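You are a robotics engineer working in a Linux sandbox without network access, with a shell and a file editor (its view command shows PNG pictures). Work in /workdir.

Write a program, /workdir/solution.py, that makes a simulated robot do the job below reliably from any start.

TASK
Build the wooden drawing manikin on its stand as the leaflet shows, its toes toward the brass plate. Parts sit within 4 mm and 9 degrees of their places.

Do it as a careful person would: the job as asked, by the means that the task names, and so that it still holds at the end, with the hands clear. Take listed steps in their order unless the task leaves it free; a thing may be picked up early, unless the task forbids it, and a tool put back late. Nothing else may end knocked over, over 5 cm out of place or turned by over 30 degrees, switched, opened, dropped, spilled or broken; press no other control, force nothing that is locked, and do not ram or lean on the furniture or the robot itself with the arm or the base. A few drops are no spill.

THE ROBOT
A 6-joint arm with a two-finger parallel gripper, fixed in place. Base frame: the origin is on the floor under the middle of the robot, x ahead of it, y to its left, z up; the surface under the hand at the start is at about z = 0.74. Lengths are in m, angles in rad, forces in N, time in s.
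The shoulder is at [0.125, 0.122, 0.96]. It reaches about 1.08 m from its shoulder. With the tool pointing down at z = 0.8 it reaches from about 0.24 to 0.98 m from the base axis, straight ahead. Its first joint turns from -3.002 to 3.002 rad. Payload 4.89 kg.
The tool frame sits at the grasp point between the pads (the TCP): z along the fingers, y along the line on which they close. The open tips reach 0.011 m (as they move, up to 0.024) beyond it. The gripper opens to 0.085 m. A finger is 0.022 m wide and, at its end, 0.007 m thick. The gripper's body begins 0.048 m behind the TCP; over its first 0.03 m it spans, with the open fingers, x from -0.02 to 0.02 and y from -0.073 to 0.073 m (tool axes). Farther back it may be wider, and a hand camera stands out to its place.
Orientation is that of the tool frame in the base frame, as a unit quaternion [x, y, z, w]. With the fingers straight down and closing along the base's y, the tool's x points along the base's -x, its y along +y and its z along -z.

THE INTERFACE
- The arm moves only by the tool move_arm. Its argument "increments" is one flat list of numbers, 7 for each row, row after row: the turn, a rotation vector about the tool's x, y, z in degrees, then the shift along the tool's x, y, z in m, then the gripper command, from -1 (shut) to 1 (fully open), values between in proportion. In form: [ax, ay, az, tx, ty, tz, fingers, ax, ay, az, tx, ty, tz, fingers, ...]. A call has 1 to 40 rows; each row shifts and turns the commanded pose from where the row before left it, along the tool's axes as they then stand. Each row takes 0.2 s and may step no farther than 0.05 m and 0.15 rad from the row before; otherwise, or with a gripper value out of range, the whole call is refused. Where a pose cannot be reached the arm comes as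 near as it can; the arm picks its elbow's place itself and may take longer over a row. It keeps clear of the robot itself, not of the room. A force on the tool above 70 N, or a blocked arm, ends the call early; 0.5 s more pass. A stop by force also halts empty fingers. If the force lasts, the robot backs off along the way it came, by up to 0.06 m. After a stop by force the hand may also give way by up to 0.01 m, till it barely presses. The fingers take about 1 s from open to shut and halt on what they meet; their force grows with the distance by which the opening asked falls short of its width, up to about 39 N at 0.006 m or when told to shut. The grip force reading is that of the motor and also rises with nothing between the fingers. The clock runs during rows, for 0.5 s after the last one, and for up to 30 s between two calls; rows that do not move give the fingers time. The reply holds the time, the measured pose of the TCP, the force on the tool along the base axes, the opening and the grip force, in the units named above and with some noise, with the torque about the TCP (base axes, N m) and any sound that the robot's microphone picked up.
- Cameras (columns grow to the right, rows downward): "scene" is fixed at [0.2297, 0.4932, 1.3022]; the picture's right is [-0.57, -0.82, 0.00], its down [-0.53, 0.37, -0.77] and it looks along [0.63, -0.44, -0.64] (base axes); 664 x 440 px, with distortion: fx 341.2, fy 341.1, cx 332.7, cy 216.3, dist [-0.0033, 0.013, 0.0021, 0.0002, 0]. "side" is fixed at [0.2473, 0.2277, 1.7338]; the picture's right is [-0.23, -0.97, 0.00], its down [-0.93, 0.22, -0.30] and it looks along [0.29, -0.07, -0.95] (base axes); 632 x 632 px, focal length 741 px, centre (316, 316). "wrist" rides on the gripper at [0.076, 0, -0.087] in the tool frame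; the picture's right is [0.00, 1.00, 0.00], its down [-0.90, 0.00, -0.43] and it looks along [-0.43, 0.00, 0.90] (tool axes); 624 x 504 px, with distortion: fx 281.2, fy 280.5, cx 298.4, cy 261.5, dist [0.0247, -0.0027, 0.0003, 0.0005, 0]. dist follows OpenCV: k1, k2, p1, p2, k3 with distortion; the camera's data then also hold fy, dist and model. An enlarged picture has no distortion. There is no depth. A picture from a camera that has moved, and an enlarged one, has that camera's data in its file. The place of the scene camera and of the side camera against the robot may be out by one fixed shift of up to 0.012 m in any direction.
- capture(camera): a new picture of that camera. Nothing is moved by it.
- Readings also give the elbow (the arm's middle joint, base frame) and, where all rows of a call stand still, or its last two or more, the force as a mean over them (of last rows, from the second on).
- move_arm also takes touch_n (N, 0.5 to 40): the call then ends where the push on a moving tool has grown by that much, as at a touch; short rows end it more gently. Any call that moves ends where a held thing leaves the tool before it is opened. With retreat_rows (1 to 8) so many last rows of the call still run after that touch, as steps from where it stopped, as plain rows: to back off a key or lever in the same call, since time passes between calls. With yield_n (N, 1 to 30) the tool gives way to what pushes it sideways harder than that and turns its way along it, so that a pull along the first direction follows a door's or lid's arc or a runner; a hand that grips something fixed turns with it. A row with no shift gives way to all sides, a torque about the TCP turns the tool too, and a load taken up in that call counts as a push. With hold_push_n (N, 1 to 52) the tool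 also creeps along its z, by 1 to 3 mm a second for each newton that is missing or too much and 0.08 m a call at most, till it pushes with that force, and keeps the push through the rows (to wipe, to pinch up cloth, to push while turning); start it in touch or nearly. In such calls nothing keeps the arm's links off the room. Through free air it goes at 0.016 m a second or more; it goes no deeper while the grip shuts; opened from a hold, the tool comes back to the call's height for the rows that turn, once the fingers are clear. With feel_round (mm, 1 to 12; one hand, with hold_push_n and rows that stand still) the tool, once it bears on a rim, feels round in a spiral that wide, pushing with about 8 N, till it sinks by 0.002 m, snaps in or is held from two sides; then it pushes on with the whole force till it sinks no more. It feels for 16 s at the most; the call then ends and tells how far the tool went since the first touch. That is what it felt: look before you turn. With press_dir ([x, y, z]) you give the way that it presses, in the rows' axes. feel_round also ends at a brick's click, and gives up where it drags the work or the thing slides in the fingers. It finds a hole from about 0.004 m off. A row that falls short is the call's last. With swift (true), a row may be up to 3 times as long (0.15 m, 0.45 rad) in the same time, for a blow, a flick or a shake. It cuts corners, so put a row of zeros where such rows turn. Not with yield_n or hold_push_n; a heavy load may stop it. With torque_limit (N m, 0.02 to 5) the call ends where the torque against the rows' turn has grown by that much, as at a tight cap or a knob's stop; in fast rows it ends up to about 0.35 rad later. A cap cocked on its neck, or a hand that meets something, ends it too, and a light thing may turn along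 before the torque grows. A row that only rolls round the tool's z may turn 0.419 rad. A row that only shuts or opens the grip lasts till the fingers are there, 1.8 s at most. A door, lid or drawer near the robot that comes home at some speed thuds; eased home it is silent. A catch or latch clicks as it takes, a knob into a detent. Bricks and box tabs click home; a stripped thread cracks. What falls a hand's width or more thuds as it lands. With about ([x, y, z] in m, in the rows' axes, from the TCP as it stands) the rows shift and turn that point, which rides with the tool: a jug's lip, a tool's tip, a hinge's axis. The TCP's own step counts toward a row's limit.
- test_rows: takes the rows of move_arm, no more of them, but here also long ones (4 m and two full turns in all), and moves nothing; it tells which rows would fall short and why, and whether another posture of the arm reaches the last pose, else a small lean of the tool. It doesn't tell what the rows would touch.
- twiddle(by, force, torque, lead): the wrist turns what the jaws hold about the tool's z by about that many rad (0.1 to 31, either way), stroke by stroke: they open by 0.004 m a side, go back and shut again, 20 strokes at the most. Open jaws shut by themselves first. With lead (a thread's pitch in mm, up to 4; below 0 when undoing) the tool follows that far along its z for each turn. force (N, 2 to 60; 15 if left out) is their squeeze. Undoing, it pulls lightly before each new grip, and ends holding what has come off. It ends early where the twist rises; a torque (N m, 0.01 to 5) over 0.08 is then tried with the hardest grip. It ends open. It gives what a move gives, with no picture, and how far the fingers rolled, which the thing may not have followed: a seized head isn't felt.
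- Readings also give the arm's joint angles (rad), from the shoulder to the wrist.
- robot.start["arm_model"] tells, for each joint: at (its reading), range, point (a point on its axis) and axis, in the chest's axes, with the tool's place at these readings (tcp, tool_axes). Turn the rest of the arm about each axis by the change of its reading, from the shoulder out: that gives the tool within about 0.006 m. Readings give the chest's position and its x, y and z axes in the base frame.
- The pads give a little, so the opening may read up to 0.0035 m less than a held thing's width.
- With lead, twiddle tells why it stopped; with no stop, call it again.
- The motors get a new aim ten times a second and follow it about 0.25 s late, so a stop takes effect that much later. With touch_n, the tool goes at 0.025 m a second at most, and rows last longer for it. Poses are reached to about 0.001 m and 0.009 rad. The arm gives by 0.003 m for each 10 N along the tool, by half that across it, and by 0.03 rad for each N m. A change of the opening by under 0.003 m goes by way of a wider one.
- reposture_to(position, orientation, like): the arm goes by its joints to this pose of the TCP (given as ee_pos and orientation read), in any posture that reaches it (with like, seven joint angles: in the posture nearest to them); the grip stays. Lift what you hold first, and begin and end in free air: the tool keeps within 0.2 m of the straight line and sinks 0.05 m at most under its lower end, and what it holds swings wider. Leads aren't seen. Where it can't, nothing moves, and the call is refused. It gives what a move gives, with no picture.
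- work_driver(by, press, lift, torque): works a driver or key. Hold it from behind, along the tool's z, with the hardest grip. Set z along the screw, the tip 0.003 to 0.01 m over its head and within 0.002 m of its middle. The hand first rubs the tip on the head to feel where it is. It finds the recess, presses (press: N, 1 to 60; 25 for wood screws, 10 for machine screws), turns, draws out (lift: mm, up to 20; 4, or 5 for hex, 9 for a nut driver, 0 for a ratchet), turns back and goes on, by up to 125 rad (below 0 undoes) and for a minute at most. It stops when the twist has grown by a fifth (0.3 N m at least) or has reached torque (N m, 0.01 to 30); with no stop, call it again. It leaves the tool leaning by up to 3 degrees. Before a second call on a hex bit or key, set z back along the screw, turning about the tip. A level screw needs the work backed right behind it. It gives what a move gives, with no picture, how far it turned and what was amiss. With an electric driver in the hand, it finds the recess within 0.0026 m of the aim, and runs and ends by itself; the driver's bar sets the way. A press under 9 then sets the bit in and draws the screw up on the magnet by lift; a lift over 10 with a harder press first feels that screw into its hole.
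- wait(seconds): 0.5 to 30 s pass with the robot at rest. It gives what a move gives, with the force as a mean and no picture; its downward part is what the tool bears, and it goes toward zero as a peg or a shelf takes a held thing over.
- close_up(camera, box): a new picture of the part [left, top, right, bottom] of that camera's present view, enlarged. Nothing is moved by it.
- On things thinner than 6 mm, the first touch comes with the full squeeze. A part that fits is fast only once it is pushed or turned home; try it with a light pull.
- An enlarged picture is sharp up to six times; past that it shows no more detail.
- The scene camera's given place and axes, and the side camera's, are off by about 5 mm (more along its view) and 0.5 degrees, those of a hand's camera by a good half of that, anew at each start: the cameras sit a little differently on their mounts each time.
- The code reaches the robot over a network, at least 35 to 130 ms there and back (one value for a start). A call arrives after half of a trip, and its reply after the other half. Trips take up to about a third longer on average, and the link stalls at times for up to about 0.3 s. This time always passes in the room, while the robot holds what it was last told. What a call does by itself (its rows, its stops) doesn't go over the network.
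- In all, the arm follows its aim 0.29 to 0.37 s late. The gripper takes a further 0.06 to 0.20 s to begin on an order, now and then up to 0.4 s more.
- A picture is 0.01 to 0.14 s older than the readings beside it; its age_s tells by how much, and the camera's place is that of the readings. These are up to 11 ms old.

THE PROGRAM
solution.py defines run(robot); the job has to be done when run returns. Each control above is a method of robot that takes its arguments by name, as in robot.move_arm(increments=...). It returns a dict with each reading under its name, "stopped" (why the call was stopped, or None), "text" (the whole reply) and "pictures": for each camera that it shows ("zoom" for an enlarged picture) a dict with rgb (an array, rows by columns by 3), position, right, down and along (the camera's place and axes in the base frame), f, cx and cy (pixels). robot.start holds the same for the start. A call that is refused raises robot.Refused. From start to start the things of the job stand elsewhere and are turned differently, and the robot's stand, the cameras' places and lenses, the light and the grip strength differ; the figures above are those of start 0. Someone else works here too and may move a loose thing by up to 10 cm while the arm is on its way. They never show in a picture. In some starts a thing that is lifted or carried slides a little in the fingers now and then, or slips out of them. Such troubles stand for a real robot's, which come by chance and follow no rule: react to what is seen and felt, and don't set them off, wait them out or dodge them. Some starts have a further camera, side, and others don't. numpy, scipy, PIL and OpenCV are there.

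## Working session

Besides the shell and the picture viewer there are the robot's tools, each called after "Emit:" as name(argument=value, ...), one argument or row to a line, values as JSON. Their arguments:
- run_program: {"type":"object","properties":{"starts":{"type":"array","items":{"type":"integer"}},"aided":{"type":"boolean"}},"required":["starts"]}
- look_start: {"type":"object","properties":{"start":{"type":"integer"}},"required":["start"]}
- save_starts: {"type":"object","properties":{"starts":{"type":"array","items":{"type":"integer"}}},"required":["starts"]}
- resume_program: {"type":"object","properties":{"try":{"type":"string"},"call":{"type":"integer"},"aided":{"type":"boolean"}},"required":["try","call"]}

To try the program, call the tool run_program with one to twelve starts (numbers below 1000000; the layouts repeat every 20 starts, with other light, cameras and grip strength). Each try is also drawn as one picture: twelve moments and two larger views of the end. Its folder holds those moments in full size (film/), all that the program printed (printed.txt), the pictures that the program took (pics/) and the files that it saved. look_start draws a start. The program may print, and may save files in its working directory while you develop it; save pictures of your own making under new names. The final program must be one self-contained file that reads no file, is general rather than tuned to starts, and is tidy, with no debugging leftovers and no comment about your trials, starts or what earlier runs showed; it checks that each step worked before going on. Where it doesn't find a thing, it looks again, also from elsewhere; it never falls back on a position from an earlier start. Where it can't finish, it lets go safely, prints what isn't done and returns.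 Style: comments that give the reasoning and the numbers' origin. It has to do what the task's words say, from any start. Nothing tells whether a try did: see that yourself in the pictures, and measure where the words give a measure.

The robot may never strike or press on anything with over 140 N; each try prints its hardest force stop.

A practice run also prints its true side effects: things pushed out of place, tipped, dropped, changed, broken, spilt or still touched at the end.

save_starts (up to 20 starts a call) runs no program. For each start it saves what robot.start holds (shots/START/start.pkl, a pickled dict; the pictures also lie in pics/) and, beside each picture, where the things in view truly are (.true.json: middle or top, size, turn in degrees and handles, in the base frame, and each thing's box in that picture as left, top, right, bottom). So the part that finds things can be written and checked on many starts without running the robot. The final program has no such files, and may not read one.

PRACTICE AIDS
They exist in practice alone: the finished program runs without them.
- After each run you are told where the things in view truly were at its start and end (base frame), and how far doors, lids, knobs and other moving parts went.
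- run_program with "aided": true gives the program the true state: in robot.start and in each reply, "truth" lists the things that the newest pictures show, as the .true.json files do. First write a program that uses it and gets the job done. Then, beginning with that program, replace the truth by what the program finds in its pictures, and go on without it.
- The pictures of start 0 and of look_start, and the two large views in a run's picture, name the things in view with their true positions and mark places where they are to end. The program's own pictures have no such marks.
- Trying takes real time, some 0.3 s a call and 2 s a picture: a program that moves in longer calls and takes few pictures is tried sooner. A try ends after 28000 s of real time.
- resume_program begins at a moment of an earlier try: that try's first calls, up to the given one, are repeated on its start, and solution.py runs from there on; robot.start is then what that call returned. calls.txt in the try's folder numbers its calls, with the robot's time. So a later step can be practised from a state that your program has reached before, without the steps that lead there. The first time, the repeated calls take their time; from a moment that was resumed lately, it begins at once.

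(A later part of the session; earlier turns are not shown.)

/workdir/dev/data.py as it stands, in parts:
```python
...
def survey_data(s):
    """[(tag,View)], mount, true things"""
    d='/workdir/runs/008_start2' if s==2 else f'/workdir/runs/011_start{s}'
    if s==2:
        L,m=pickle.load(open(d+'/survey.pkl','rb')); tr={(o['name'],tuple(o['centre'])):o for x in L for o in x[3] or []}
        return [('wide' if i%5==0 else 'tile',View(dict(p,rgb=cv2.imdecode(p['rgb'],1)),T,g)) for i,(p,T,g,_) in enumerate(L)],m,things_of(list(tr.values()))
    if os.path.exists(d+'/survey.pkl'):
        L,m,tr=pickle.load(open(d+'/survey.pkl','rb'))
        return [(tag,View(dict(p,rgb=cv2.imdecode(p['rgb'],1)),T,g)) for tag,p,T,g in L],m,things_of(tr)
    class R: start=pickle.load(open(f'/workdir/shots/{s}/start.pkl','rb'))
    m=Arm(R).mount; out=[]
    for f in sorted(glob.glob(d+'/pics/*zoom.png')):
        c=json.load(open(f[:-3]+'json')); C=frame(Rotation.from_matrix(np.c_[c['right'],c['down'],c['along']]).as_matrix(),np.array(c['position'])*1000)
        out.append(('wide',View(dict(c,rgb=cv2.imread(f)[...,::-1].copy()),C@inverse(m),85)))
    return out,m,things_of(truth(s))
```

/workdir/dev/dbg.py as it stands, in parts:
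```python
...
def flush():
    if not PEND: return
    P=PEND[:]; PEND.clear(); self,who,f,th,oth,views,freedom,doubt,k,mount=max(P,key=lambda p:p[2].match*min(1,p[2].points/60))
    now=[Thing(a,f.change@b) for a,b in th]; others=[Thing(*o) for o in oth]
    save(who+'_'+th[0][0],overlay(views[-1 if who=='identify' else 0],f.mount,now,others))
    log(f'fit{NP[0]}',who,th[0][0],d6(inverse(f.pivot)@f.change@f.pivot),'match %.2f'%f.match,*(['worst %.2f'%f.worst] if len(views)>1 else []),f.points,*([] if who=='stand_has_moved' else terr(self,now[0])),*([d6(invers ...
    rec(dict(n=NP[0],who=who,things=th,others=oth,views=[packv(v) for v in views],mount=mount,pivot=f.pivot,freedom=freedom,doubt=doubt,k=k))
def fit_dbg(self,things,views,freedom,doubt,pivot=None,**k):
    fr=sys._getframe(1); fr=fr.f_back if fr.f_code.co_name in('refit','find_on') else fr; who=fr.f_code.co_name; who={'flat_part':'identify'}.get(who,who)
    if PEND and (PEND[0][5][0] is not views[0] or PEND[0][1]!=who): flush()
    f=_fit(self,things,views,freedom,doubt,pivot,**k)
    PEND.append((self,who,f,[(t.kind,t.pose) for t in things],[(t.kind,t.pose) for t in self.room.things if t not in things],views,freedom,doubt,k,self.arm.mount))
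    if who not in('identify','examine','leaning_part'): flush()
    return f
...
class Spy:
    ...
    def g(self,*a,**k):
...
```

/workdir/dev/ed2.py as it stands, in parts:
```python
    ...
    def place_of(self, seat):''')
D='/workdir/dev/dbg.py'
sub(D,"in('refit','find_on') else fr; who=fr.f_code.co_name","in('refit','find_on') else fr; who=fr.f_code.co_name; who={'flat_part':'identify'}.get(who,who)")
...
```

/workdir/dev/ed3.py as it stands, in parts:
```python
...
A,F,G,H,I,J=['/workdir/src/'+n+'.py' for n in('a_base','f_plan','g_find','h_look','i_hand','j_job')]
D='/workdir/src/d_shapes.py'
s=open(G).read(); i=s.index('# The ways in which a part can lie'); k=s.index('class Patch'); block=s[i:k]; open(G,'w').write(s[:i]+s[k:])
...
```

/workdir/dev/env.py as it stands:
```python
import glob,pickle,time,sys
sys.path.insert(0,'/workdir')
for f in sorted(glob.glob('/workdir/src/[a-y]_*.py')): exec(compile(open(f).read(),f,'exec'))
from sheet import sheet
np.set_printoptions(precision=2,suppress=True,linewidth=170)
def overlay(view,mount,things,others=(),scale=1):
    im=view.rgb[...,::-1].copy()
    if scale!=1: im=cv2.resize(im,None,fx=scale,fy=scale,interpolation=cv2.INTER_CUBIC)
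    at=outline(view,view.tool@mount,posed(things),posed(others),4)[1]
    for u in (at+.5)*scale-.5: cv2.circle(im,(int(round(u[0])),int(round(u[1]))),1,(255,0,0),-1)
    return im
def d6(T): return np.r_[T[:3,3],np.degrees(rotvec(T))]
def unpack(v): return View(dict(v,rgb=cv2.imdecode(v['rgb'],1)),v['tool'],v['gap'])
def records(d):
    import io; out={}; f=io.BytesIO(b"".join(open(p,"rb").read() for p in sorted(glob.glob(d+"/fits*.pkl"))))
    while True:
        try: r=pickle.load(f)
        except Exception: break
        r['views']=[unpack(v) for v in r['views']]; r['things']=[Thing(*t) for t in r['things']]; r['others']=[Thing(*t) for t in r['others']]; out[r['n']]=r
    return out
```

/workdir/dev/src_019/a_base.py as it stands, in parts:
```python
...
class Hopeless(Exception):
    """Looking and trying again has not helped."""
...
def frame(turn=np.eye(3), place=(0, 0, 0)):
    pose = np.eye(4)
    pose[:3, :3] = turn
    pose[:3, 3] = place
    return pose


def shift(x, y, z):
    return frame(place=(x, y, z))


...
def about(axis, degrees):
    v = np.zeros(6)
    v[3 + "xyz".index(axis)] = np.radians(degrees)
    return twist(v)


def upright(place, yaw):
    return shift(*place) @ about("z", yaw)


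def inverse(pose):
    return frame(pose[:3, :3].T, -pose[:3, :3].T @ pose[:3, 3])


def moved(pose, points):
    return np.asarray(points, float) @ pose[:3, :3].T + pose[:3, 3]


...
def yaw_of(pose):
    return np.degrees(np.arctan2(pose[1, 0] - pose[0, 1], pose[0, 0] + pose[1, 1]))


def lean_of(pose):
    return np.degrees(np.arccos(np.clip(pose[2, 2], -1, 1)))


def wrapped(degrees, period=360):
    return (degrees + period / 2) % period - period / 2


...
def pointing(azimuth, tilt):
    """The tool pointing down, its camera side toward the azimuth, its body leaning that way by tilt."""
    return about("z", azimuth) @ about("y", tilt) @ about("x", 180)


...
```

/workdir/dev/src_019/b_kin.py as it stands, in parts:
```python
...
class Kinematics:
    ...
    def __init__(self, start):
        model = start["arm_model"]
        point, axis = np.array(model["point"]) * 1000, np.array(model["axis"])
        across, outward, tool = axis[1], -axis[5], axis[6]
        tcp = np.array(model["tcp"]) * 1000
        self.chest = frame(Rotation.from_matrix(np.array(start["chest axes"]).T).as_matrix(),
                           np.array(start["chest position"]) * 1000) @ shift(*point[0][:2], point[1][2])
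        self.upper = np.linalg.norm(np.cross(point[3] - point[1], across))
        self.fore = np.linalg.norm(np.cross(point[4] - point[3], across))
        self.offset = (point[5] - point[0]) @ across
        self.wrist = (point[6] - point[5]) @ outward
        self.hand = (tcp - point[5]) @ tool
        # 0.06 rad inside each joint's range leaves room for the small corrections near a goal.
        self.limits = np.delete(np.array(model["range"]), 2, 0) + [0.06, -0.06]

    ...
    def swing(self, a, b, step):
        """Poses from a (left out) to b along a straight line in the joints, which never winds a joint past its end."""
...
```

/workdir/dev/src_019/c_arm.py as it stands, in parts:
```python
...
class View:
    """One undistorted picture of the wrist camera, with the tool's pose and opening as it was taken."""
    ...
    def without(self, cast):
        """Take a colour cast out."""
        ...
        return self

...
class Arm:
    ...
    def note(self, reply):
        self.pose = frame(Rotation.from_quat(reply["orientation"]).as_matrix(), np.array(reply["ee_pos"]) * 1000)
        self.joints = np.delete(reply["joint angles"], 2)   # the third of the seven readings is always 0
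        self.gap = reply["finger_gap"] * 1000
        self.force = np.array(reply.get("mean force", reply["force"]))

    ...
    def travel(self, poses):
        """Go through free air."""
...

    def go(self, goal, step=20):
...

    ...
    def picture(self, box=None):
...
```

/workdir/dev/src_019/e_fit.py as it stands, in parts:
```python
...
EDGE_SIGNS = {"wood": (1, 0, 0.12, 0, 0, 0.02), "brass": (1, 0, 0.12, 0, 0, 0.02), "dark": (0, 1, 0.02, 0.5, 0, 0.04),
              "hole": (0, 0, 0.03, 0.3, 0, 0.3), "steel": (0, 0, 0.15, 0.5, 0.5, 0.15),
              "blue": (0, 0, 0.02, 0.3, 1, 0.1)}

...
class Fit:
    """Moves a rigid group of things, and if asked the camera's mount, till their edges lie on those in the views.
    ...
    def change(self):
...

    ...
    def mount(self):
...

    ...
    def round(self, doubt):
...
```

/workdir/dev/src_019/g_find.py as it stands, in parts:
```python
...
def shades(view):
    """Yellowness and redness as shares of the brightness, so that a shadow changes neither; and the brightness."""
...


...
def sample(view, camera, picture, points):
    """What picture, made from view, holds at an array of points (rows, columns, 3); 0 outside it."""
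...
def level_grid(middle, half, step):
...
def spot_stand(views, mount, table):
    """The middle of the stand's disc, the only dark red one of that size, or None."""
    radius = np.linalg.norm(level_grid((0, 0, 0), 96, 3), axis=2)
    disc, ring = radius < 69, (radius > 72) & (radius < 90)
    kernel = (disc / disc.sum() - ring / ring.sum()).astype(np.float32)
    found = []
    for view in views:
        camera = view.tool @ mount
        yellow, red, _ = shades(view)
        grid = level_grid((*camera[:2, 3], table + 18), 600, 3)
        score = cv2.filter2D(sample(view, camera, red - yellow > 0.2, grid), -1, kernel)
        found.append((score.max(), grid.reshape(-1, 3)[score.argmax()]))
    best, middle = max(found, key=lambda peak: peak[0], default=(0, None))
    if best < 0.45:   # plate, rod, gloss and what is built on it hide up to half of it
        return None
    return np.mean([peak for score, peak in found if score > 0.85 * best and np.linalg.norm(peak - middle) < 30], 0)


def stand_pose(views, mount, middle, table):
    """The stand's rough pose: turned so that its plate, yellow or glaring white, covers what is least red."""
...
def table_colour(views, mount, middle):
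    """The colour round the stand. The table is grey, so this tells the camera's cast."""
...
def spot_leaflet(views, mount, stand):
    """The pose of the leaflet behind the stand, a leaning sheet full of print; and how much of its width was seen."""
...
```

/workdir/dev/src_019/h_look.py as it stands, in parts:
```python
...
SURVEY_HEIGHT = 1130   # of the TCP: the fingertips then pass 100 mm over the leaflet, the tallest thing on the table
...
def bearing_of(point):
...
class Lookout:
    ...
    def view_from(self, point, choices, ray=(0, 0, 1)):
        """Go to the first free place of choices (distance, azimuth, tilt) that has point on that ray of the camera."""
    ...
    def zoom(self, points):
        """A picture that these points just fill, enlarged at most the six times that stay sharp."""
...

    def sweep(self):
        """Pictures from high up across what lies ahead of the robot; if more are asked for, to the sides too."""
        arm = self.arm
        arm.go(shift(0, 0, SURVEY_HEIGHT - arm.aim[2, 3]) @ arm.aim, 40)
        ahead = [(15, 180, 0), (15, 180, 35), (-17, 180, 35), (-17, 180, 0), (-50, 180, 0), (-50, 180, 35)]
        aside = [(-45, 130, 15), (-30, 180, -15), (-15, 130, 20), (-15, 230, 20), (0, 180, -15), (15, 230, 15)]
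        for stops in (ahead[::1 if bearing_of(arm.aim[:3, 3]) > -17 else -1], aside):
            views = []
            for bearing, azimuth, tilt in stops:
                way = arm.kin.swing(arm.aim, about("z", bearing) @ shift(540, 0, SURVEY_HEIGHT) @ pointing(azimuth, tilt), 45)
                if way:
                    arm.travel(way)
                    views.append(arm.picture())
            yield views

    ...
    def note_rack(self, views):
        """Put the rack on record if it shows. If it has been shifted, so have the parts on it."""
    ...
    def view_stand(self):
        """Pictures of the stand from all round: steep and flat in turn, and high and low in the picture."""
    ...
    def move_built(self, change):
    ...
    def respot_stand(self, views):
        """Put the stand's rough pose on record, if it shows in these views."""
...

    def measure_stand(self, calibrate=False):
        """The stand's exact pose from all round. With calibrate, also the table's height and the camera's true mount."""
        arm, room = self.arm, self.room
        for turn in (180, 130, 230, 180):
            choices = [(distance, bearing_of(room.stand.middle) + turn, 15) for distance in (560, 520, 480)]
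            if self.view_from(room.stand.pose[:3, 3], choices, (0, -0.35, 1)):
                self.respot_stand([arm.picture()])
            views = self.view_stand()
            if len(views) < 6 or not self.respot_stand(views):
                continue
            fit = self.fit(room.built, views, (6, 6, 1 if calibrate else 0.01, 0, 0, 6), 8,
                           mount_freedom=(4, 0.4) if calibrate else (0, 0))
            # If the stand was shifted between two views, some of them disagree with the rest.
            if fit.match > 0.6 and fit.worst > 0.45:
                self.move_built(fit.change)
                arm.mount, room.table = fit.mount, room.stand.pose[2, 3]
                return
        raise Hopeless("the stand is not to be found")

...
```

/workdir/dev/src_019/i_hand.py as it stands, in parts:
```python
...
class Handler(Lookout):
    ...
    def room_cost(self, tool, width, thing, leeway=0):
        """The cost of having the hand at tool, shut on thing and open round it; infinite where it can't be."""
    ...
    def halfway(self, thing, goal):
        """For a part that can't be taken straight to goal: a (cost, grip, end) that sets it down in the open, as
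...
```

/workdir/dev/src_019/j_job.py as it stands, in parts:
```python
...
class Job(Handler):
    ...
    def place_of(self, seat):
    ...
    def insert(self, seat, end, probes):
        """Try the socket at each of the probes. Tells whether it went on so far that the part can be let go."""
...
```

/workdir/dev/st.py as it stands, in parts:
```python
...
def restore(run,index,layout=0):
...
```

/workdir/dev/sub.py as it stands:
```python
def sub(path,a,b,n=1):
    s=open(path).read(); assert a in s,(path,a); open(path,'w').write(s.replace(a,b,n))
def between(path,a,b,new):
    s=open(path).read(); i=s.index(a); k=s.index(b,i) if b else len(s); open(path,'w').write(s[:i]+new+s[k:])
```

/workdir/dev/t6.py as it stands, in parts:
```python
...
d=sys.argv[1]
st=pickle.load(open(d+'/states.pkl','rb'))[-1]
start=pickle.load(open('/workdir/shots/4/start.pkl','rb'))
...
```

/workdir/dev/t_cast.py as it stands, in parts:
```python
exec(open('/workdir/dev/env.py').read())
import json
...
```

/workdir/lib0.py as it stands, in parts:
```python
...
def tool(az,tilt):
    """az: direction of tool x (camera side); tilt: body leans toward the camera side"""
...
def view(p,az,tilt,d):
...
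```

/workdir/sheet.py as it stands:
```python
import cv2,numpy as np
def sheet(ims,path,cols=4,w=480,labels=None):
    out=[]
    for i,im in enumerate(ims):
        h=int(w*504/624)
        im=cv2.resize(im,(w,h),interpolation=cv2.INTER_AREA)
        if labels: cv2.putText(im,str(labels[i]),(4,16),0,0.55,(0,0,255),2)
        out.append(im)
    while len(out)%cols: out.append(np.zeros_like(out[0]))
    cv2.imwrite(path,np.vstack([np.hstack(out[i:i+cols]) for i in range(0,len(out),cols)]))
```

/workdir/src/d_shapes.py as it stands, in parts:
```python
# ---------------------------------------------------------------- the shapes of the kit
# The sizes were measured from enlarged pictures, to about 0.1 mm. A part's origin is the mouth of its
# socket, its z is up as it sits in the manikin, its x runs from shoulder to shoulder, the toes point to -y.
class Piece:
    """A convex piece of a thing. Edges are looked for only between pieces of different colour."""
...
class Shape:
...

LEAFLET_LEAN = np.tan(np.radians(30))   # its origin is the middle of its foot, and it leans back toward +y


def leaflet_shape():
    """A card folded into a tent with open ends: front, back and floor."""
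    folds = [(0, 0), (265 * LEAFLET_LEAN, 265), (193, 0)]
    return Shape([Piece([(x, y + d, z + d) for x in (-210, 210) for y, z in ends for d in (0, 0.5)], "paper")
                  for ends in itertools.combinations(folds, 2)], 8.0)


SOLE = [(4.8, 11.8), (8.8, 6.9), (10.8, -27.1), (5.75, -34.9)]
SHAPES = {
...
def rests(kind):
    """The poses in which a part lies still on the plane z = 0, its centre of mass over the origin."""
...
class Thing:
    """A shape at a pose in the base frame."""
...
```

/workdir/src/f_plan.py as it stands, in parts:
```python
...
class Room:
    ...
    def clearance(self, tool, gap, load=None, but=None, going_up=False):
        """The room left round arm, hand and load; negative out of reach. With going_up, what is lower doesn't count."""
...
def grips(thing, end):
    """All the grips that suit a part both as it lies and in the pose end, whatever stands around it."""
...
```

View /workdir/pics/a.png

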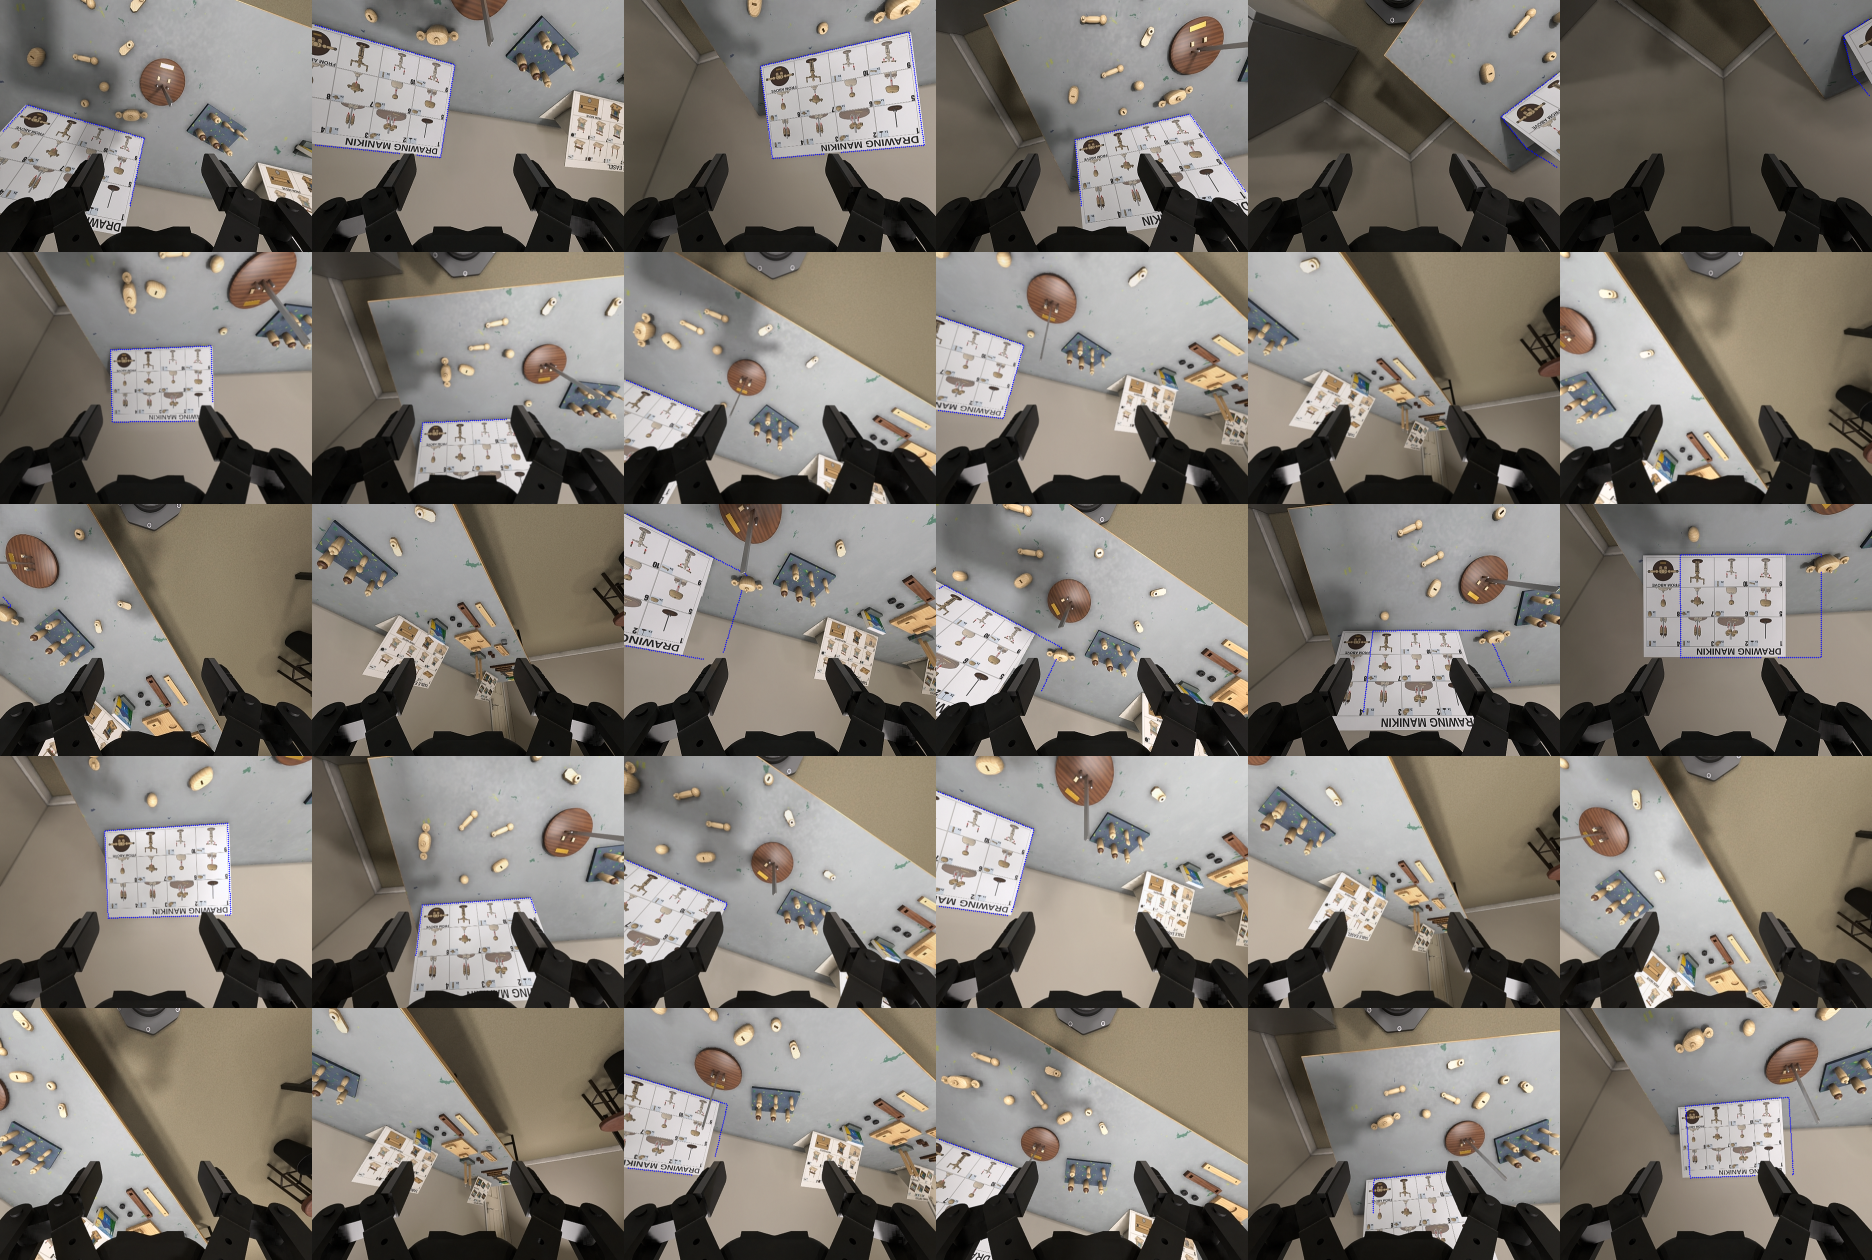

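```bash
cd /workdir; cat > dev/lf.py <<'E'
exec(open('/workdir/dev/env.py').read())
import json
def load(p):
    j=json.load(open(p.replace('.png','.json'))); rgb=cv2.imread(p)[...,::-1].copy()
    cam=frame(Rotation.from_matrix(np.c_[j['right'],j['down'],j['along']]).as_matrix(),np.array(j['position'])*1000)
    return j,rgb,cam
def sweep_of(d,n=6):
    S=pickle.load(open(d+'/states.pkl','rb'))[0]
    st=S['start']; pose=frame(Rotation.from_quat(st['orientation']).as_matrix(),np.array(st['ee_pos'])*1000); L=st['pictures']['wrist']
    m0=inverse(pose)@frame(Rotation.from_matrix(np.c_[L['right'],L['down'],L['along']]).as_matrix(),np.array(L['position'])*1000)
    views=[]
    for p in sorted(glob.glob(d+'/pics/*zoom.png'))[:n]:
        j,rgb,cam=load(p); views.append(View(dict(j,rgb=rgb),cam@inverse(m0),85).without(S['cast']))
    th=[Thing(*t) for t in S['things']]; lf=next(t for t in th if t.kind=='leaflet'); oth=[t for t in th if t is not lf]
    return S,m0,views,lf,oth
def true_leaflet(d,lf):
    l=int(d.split('start')[1])%20
    tr=[o for r in records(d).values() if r['who']=='lean' and r['truth'] for o in r['truth'] if 'leaflet' in o['name']]
    tr+=[o for s in (l,l+200) for f in glob.glob(f'/workdir/shots/{s}/pics/*.true.json') for o in (lambda j: j if isinstance(j,list) else j.get('things',j))(json.load(open(f))) if 'leaflet' in o['name']]
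    tr=[o for o in tr if abs(o['size'][0]-.42)<.01]
    if not tr: return None
    o=min(tr,key=lambda o:np.linalg.norm(np.array(o['centre'])*1000-lf.middle))
    yaw=yaw_of(lf.pose)+wrapped(o['yaw']-yaw_of(lf.pose),90)
    return upright(np.r_[np.array(o['centre'][:2])*1000,740],yaw)@shift(0,-96.5,0)
E
cat > /tmp/t2.py <<'E'
exec(open('/workdir/dev/lf.py').read())
ims=[]
for s,idx in ((100,(0,2)),(116,(0,1)),(105,(0,2))):
    d=f'runs/019_start{s}'; S,m0,views,lf,oth=sweep_of(d); lf.pose=true_leaflet(d,lf)
    ims.append(np.hstack([overlay(views[i],S['mount'],[lf],oth,1.5)[:540,:900] for i in idx]))
cv2.imwrite('pics/a.png',np.vstack(ims))
E
python3 /tmp/t2.py
```

```text
(no output)
```

View /workdir/pics/a.png

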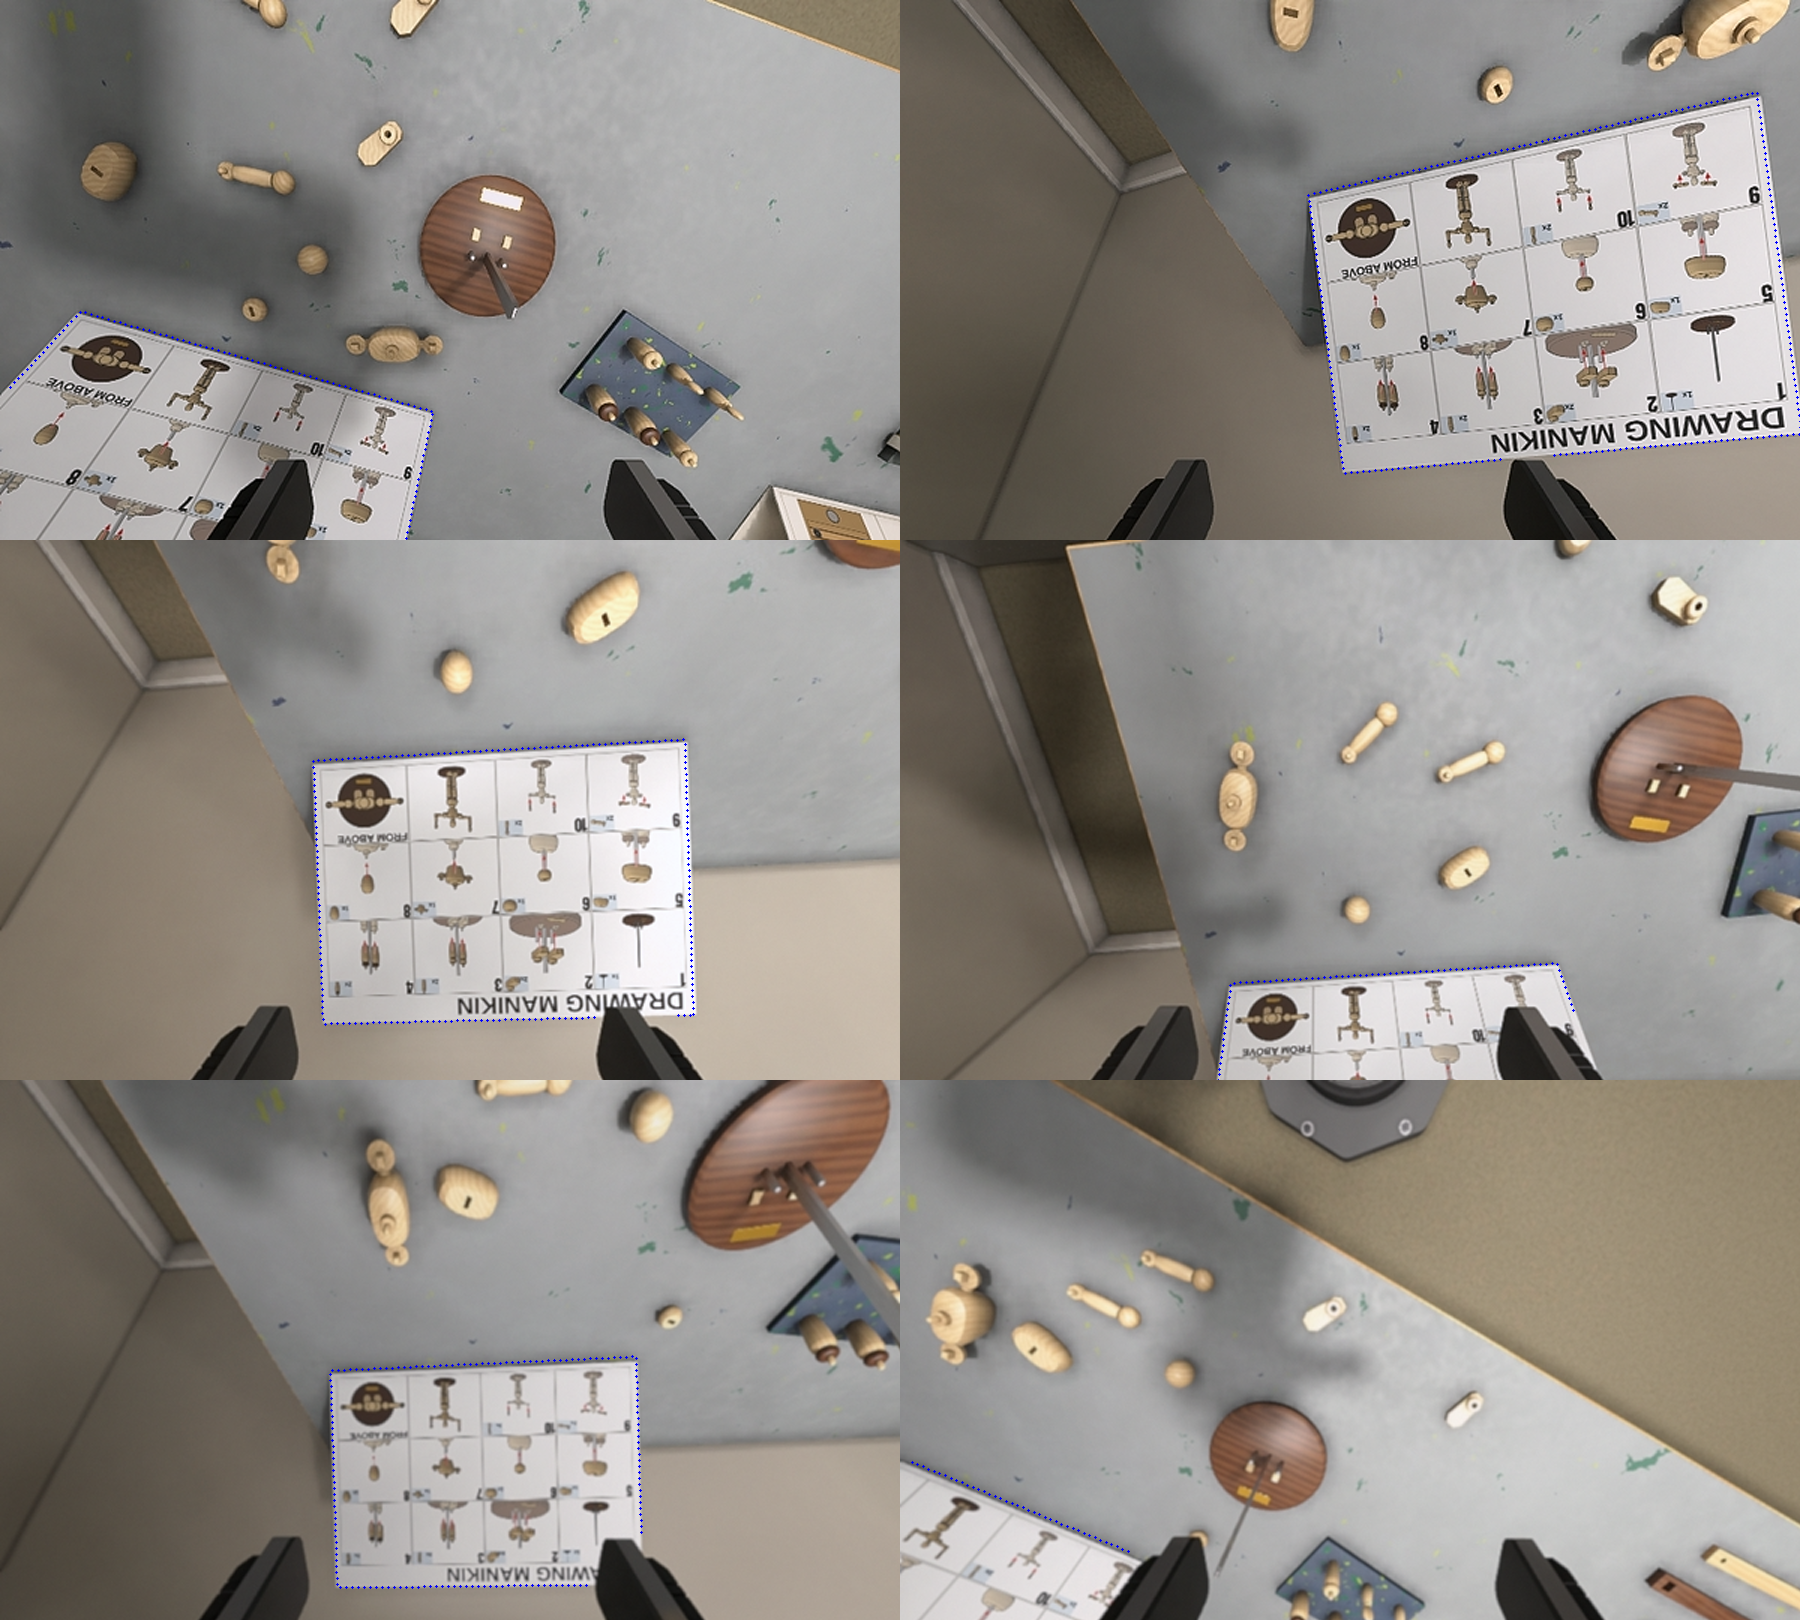

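```bash
cd /workdir; cat > /tmp/t2.py <<'E'
exec(open('/workdir/dev/lf.py').read())
EDGE_SIGNS['paper']=(0,0,0.15,0.3,0.3,0.03)
def sheet_(a,b,w=210): return Shape([Piece([(x,y+d,z) for x in(-w,w) for y,z in(a,b) for d in(0,.5)],'paper')],20.)
D=[]
for s in (100,116,105,114):
    d=f'runs/019_start{s}'; S,m0,views,lf,oth=sweep_of(d); lf.pose=true_leaflet(d,lf); D.append((S,views,lf,oth))
for a,b in (((0,3),(148.5,260)),((0,3),(139.4,265)),((0,3),(148,265))):
  print(a,b)
  for S,views,lf,oth in D:
    lf.shape=sheet_(a,b); f=Fit([lf],oth,views,S['mount'],lf.pose,(3,3,3,2,0,1),3)
    print('  ',moved(inverse(lf.pose)@f.change@lf.pose,[(0,*a),(0,*b)]).ravel(),round(f.match,2))
E
python3 /tmp/t2.py
```

```text
(0, 3) (148.5, 260)
   [  0.21  -0.27   7.47   0.33 149.72 263.6 ] 0.99
   [  1.26  -2.06   8.49   0.15 147.34 264.96] 0.99
   [ -0.17   0.76   7.2    0.88 145.2  266.51] 1.0
   [  1.44  -1.33   8.54   0.89 150.55 263.56] 0.95
(0, 3) (139.4, 265)
   [  0.21  -0.26   7.47   0.34 149.68 263.59] 0.99
   [  1.27  -2.01   8.45   0.18 147.2  264.99] 0.99
   [ -0.16   0.94   7.03   0.86 144.72 266.65] 1.0
   [  1.45  -1.31   8.54   0.91 150.47 263.57] 0.95
(0, 3) (148, 265)
   [  0.27   0.24   5.2    0.07 150.74 265.77] 1.0
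   [  0.71   0.1    4.68  -0.37 148.93 266.21] 1.0
   [ -0.19   0.87   6.44   0.95 154.71 265.05] 1.0
   [  0.99   0.69   4.12   0.45 150.05 265.35] 0.95
```

```bash
cd /workdir; cat > /tmp/e.py <<'E'
import sys; sys.path.insert(0,'/workdir/dev')
from sub import *
between('src/d_shapes.py','LEAFLET_LEAN = ','SOLE = ','''LEAFLET_LEAN = np.tan(np.radians(30))


def leaflet_shape():
    """An A3 page that leans back toward +y from the middle of its foot, and its prop: a tent with open ends."""
    sides = [((0, 7), (148.5, 264), "paper"), ((150, 262), (191, 0), "none"), ((1, 0), (191, 0), "none")]
    return Shape([Piece([(x, y + d, z + d) for x in (-210, 210) for y, z in ends for d in (0, 1)], colour)
                  for *ends, colour in sides], 8.0)


''')
sub('src/e_fit.py','''              "blue": (0, 0, 0.02, 0.3, 1, 0.1)}''','''              "blue": (0, 0, 0.02, 0.3, 1, 0.1), "paper": (0, 0, 0.15, 0.3, 0.3, 0.03), "none": (0,) * 6}''')
sub('src/g_find.py','''        yellow, red, _ = shades(view)
        grid = level_grid((*camera[:2, 3], table + 18), 600, 3)
        score = cv2.filter2D(sample(view, camera, red - yellow > 0.2, grid), -1, kernel)''','''        yellow, red, _ = shades(view)
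        # The disc has 0.3 more of this than table, floor and pale wood, which all have 0 but for a colour cast.
        dark = red - yellow > 0.18 + min(0, np.median(red - yellow))
        grid = level_grid((*camera[:2, 3], table + 18), 600, 3)
        score = cv2.filter2D(sample(view, camera, dark, grid), -1, kernel)''')
E
python3 /tmp/e.py; python3 dev/t_cast.py | head -1; cat > /tmp/t2.py <<'E'
exec(open('/workdir/dev/lf.py').read())
for s in (100,116,105,114,119):
    d=f'runs/019_start{s}'; S,m0,views,lf,oth=sweep_of(d); T=true_leaflet(d,lf); rough=lf.pose; res=[]; t0=time.time()
    for x in range(-125,126,25):
        lf.pose=rough@shift(x,0,0); f=Fit([lf],oth[:1],views,m0,lf.pose,(12,12,0.01,0,0,3),12,mount_freedom=(3,0.3)); res.append((f.match,f.points,f.change@lf.pose,f.mount))
    b=max(res,key=lambda r:r[0])
    print(s,np.array([r[0] for r in res]),b[1],T is not None and d6(inverse(T)@b[2]),d6(inverse(S['mount'])@m0),d6(inverse(S['mount'])@b[3]),round(time.time()-t0))
E
python3 /tmp/t2.py
```

```text
[393.2 108.5 758. ]
100 [0.75 0.75 0.58 0.59 0.56 1.   0.68 0.52 0.53 0.62 0.62] 636 [-0.3  -0.92 -0.    0.    0.   -0.01] [ 2.17 -0.9   1.55 -0.    0.13 -0.01] [ 0.01 -1.55 -0.71 -0.15  0.04 -0.05] 2
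116 [0.56 0.56 0.58 0.58 0.72 1.   0.83 0.77 0.77 0.8  0.8 ] 380 [ 1.47 -1.16  0.    0.    0.    0.45] [ 1.14  1.03 -1.1   0.19 -0.33  0.09] [-1.83 -0.83  0.23 -0.05  0.13 -0.05] 1
105 [0.69 0.7  0.71 0.73 0.74 1.   1.   0.83 0.82 0.83 0.83] 292 [ 0.02 -0.69 -0.    0.    0.   -0.45] [-0.19 -0.51  3.94  0.08  0.35  0.24] [-2.57  0.45 -0.02  0.15  0.18  0.  ] 1
114 [0.25 0.41 0.39 0.42 0.41 0.54 0.59 0.59 0.61 0.95 0.95] 412 [ 3.01  0.79 -0.    0.    0.    0.08] [ 3.05 -0.6   1.12 -0.06 -0.15  0.1 ] [-2.76 -0.36 -0.45 -0.16  0.06  0.09] 2
119 [0.44 0.63 0.64 0.6  0.61 0.8  1.   1.   0.76 0.74 0.83] 290 False [ 1.18 -0.54  3.67  0.06  0.01 -0.15] [-1.56  1.01 -0.32  0.12  0.06  0.06] 1
```

```bash
cd /workdir; grep -h "measure_stand stand" runs/01[6-9]*/log.txt | sed 's/.*match \(\S*\) worst \(\S*\).*/\1 \2/' | sort | tr '\n' ';'; echo; cat > /tmp/t2.py <<'E'
exec(open('/workdir/dev/env.py').read())
for d,ns in (('runs/019_start119',(1,240,252,253)),('runs/019_start114',(1,))):
  R=records(d)
  for n in ns:
    r=R[n]; out=[]; t0=time.time(); P0=[t.pose for t in r['things']]; c=moved(P0[0],(0,-6,0))
    for yaw in range(0,360,20):
        ch=shift(*c)@about('z',yaw)@shift(*-c)
        th=[Thing(t.kind,ch@p) for t,p in zip(r['things'],P0)]
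        f=Fit(th,r['others'],r['views'][1::2],r['mount'],upright(th[0].pose[:3,3],0),(6,6,.01,0,0,6),8)
        out.append((round(f.match,2),round(yaw_of(f.change@th[0].pose))))
    print(n,len(r['views']),len(th),' '.join(f'{a}@{b}' for a,b in out),round(time.time()-t0))
E
python3 /tmp/t2.py
```

```text
0.41 0.35;0.43 0.23;0.44 0.25;0.45 0.27;0.45 0.34;0.76 0.59;0.76 0.64;0.78 0.66;0.78 0.73;0.79 0.65;0.79 0.69;0.79 0.70;0.81 0.68;0.82 0.69;0.83 0.72;0.84 0.65;0.84 0.69;0.84 0.72;0.84 0.73;0.85 0.70;0.85 0.70;0.85 0.72;0.85 0.73;0.85 0.74;0.85 0.74;0.85 0.74;0.85 0.74;0.85 0.74;0.85 0.74;0.85 0.75;0.85 0.75;0.85 0.77;0.86 0.68;0.86 0.70;0.86 0.70;0.86 0.70;0.86 0.71;0.86 0.71;0.86 0.72;0.86 0.72;0.86 0.72;0.86 0.74;0.86 0.75;0.86 0.75;0.86 0.76;0.86 0.77;0.86 0.77;0.87 0.74;0.87 0.75;0.87 0.75;0.87 0.75;0.87 0.76;0.87 0.77;0.87 0.78;0.87 0.78;0.87 0.79;0.88 0.72;0.88 0.76;0.88 0.78;0.88 0.78;0.89 0.78;0.90 0.80;
1 10 1 0.79@50 0.79@50 0.79@51 0.55@124 0.56@125 0.54@132 0.46@163 0.48@178 0.47@-144 0.49@-121 0.47@-106 0.49@-85 0.52@-63 0.52@-61 0.51@-6 0.55@6 0.79@50 0.79@50 3
240 8 15 0.81@51 0.61@55 0.35@92 0.34@109 0.37@130 0.36@151 0.34@170 0.36@-166 0.31@-154 0.6@-129 0.37@-112 0.37@-92 0.37@-70 0.34@-45 0.33@-26 0.32@-10 0.34@15 0.61@47 8
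252 6 15 0.68@54 0.36@93 0.37@117 0.39@137 0.32@152 0.35@175 0.39@-167 0.38@-137 0.58@-129 0.41@-100 0.45@-85 0.37@-65 0.35@-45 0.34@-20 0.33@-1 0.37@25 0.72@50 0.83@51 6
253 6 15 0.44@66 0.35@92 0.34@115 0.38@138 0.38@156 0.33@171 0.39@-167 0.25@-139 0.55@-129 0.35@-100 0.4@-82 0.42@-68 0.37@-46 0.26@-24 0.36@1 0.4@22 0.84@51 0.84@51 6
1 10 1 0.63@7 0.65@8 0.55@19 0.43@63 0.48@85 0.47@95 0.48@108 0.51@146 0.49@176 0.47@179 0.46@-159 0.46@-136 0.45@-112 0.46@-69 0.46@-59 0.48@-37 0.63@8 0.63@7 3
```

```bash
cd /workdir; cat > /tmp/e.py <<'E'
import sys; sys.path.insert(0,'/workdir/dev')
from sub import *
between('src/h_look.py','    def find_scene(self):','    def note_rack(','''    def find_leaflet(self, views, stand):
        """The leaflet's pose, or None. Its print gives the plane; where in that plane it stands, only its edges tell."""
        rough, best = spot_leaflet(views, self.arm.mount, stand), (0.8, None)
        for along in range(-150, 151, 25) if rough is not None else []:
            leaflet = Thing("leaflet", rough @ shift(along, 0, 0))
            fit = self.fit([leaflet], views, (12, 12, 0.01, 0, 0, 3), 12, leaflet.pose, mount_freedom=(3, 0.3))
            if fit.match > best[0] and fit.points > 120:
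                best = fit.match, fit.change @ leaflet.pose
        return best[1]

    def find_scene(self):
        """The stand, the leaflet and, if it shows, the rack: well enough to keep clear of them."""
        arm, room, views = self.arm, self.room, []
        for more in self.sweep():
            views += more
            middle = spot_stand(views, arm.mount, room.table)
            if middle is None:
                continue
            foot = np.r_[middle[:2], room.table]
            cast = table_colour(views, arm.mount, foot)
            arm.cast, views = arm.cast * cast, [view.without(cast) for view in views]
            leaflet = self.find_leaflet(views, foot)
            if leaflet is not None:
                break
        else:
            raise Hopeless("the stand and its leaflet are not to be seen")
        room.stand = Thing("stand", stand_pose(views, arm.mount, middle, room.table))
        room.leaflet = Thing("leaflet", leaflet)
        room.things, room.built = [room.stand, room.leaflet], [room.stand]
        self.note_rack(views)

''')
E
grep -c . /tmp/e.py; for r in runs/01[5-9]_*; do echo -n "$(grep -o '#[0-9]*\] scene' $r/log.txt | head -1) "; done
```

```text
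32
 #13] scene #17] scene #17] scene #13] scene #17] scene #13] scene #13] scene #17] scene  #13] scene #17] scene #13] scene grep: runs/017_start9/log.txt: No such file or directory
```

```bash
cd /workdir; cat > /tmp/e.py <<'E'
import sys; sys.path.insert(0,'/workdir/dev')
from sub import *
between('src/h_look.py','    def sweep(self):','    def note_rack(','''    def views_from_above(self, stops):
        """A picture from each of the stops (bearing, azimuth, tilt) that is in reach, high over all things."""
        arm, views = self.arm, []
        for bearing, azimuth, tilt in stops:
            goal = about("z", bearing) @ shift(540, 0, SURVEY_HEIGHT) @ pointing(azimuth, tilt)
            if way := arm.kin.swing(arm.aim, goal, 45):
                arm.travel(way)
                views.append(arm.picture())
        return views

    def find_leaflet(self, views, stand):
        """The leaflet's pose, or None. Its print gives its plane; where it stands in that plane, its edges tell."""
        rough, width = spot_leaflet(views, self.arm.mount, stand)
        facing = bearing_of(stand if rough is None else moved(rough, (0, 75, 0)))
        if width < 340 and abs(facing + 17) < 50:   # the print is 380 mm wide, so some of it was out of the pictures
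            views = views + self.views_from_above([(facing + turn, 180 - 1.5 * turn, 35) for turn in (-10, 10)])
            rough, _ = spot_leaflet(views, self.arm.mount, stand)
        best = 0.75, None
        for along in range(-150, 151, 25) if rough is not None else []:
            leaflet = Thing("leaflet", rough @ shift(along, 0, 0))
            fit = self.fit([leaflet], views, (12, 12, 0.01, 0, 0, 3), 12, leaflet.pose, mount_freedom=(3, 0.3))
            if fit.match > best[0] and fit.points > 100:
                best = fit.match, fit.change @ leaflet.pose
        return best[1]

    def find_scene(self):
        """The stand, the leaflet and, if it shows, the rack: well enough to keep clear of them."""
        arm, room, views = self.arm, self.room, []
        arm.go(shift(0, 0, SURVEY_HEIGHT - arm.aim[2, 3]) @ arm.aim, 40)
        # The shoulder is 122 mm to the left, so the middle of what lies ahead of the arm bears -17 degrees.
        ahead = [(15, 180, 0), (15, 180, 35), (-17, 180, 35), (-17, 180, 0), (-50, 180, 0), (-50, 180, 35)]
        aside = [(-45, 130, 15), (-30, 180, -15), (-15, 130, 20), (-15, 230, 20), (0, 180, -15), (15, 230, 15)]
        for stops in (ahead[::1 if bearing_of(arm.aim[:3, 3]) > -17 else -1], aside, ahead):
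            views += self.views_from_above(stops)
            middle = spot_stand(views, arm.mount, room.table)
            if middle is None:
                continue
            foot = np.r_[middle[:2], room.table]
            cast = table_colour(views, arm.mount, foot)
            arm.cast, views = arm.cast * cast, [view.without(cast) for view in views]
            leaflet = self.find_leaflet(views, foot)
            if leaflet is not None:
                room.stand = Thing("stand", stand_pose(views, arm.mount, middle, room.table))
                room.leaflet = Thing("leaflet", leaflet)
                room.things, room.built = [room.stand, room.leaflet], [room.stand]
                return self.note_rack(views)
        raise Hopeless("the stand and its leaflet are not to be seen")

''')
sub('src/h_look.py','''        # The shoulder is 122 mm to the left, so the middle of what lies ahead of the arm bears -17 degrees.
''','')
between('src/h_look.py','    def measure_stand(self','            # If the stand was shifted between','''    def turn_stand(self, views):
        """Fingers and manikin may hide the plate, so try every turn. A fit draws in from 20 degrees off."""
        stand, found = self.room.stand, []
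        for yaw in range(0, 360, 20):
            fit = self.fit(self.room.built, views, (6, 6, 0.01, 0, 0, 6), 8)
            found.append((fit.match - 0.08 * bool(yaw), fit.change @ stand.pose))
            self.move_built(stand.pose @ shift(0, -6, 0) @ about("z", 20) @ shift(0, 6, 0) @ inverse(stand.pose))
        self.move_built(max(found, key=lambda pair: pair[0])[1] @ inverse(stand.pose))

    def measure_stand(self, calibrate=False):
        """The stand's exact pose from all round. With calibrate, also the table's height and the camera's true mount."""
        arm, room = self.arm, self.room
        for turn in (180, 130, 230, 180):
            choices = [(distance, bearing_of(room.stand.middle) + turn, 15) for distance in (560, 520, 480)]
            if self.view_from(room.stand.pose[:3, 3], choices, (0, -0.35, 1)):
                self.respot_stand([arm.picture()])
            views = self.view_stand()
            if len(views) < 6 or not self.respot_stand(views):
                continue
            self.turn_stand(views[1::2])
            fit = self.fit(room.built, views, (6, 6, 1 if calibrate else 0.01, 0, 0, 6), 8,
                           mount_freedom=(4, 0.4) if calibrate else (0, 0))
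''')
sub('dev/dbg.py',"if who not in('identify','examine','leaning_part'): flush()","if who not in('identify','examine','leaning_part','turn_stand','find_leaflet'): flush()")
sub('dev/dbg.py',"([] if who=='stand_has_moved' else","([] if who in('stand_has_moved','turn_stand') else")
E
python3 /tmp/e.py; cat > /tmp/t.py <<'E'
exec(open('/workdir/dev/st.py').read())
S=pickle.load(open('/workdir/runs/019_start105/states.pkl','rb'))
j=restore('019_start105',len(S)-2,5); room=j.room
exec(open('/workdir/dev/lf.py').read().split('\n',1)[1])
room.leaflet.pose=true_leaflet('runs/019_start105',room.leaflet)
r=[r for r in records('runs/019_start105').values() if r['who']=='lean' and r['things'] and r['things'][0].kind=='thigh'][0]
t=r['things'][0]; room.things.append(t); print(moved(inverse(room.leaflet.pose),t.corners).min(0),moved(inverse(room.leaflet.pose),t.corners).max(0))
seat=next(s for s in j.seats if not s.part); plan=j.halfway(t,j.place_of(seat)); print(plan and (plan[0],plan[1].width,lean_of(t.pose@plan[1].tool@about('x',180))))
G=sorted(grips(t,upright((500,0,740),0)@rests('thigh')[1]),key=lambda g:g.cost)
out=[(room.clearance(t.pose@g.tool,g.width+9,but=t,going_up=True),j.room_cost(t.pose@g.tool,g.width,t),g.cost,g.width,lean_of(t.pose@g.tool@about('x',180))) for g in G]
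print(np.array(sorted(out,reverse=True)[:8]))
E
python3 /tmp/t.py
```

```text
[-232.49   12.08    0.54] [-207.87   82.54   25.16]
None
[[  0.3     inf 116.17  70.    19.23]
 [  0.24    inf  75.64  70.    29.18]
 [  0.24    inf  75.64  70.    29.18]
 [  0.      inf 140.5   70.    39.16]
 [  0.      inf 140.5   70.    39.16]
 [  0.      inf 135.03  70.     2.37]
 [  0.      inf 135.03  70.     2.37]
 [  0.      inf 116.17  70.    19.23]]
```

```bash
cd /workdir; (timeout 560 python3 dev/dry3.py 0 5 9 > /tmp/d1.txt 2>&1 &  timeout 560 python3 dev/dry3.py 16 3 7 > /tmp/d2.txt 2>&1; wait); cat /tmp/d1.txt /tmp/d2.txt | awk '/FAIL|NOWAY|forearm|Error/{print} {n++; t+=$NF} END{print n, t/n}'
```

```text
0 shin side yaw 12 r 729 ('NOWAY', 129, 68) 5
0 thigh side yaw 0 r 715 FAIL 4
0 waist ball side yaw -3 r 738 FAIL 10
0 forearm front yaw 5 r 631 FAIL 8
0 forearm front yaw 0 r 636 ('OK', 163, 65) 10
5 upper arm side yaw -3 r 830 FAIL 5
5 forearm front yaw -6 r 771 ('OK', 119, 65) 13
5 forearm rack yaw -48 r 734 ('OK', 163, 14.9) 10
9 upper arm stand yaw 28 r 263 FAIL 5
9 forearm front yaw 6 r 649 ('OK', 132, 65) 9
9 forearm front yaw 2 r 635 ('OK', 120, 65) 8
16 foot side yaw -1 r 791 FAIL 12
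16 forearm rack yaw 2 r 778 FAIL 9
16 forearm stand yaw 0 r 606 FAIL 10
3 foot stand yaw -1 r 590 FAIL 13
3 forearm rack yaw 2 r 590 ('OK', 132, 65) 10
3 forearm rack yaw 2 r 445 FAIL 10
7 thigh side yaw -1 r 978 FAIL 5
7 forearm rack yaw 0 r 672 FAIL 9
7 forearm front yaw -4 r 874 ('OK', 112, 65) 8
72 7.63889
```

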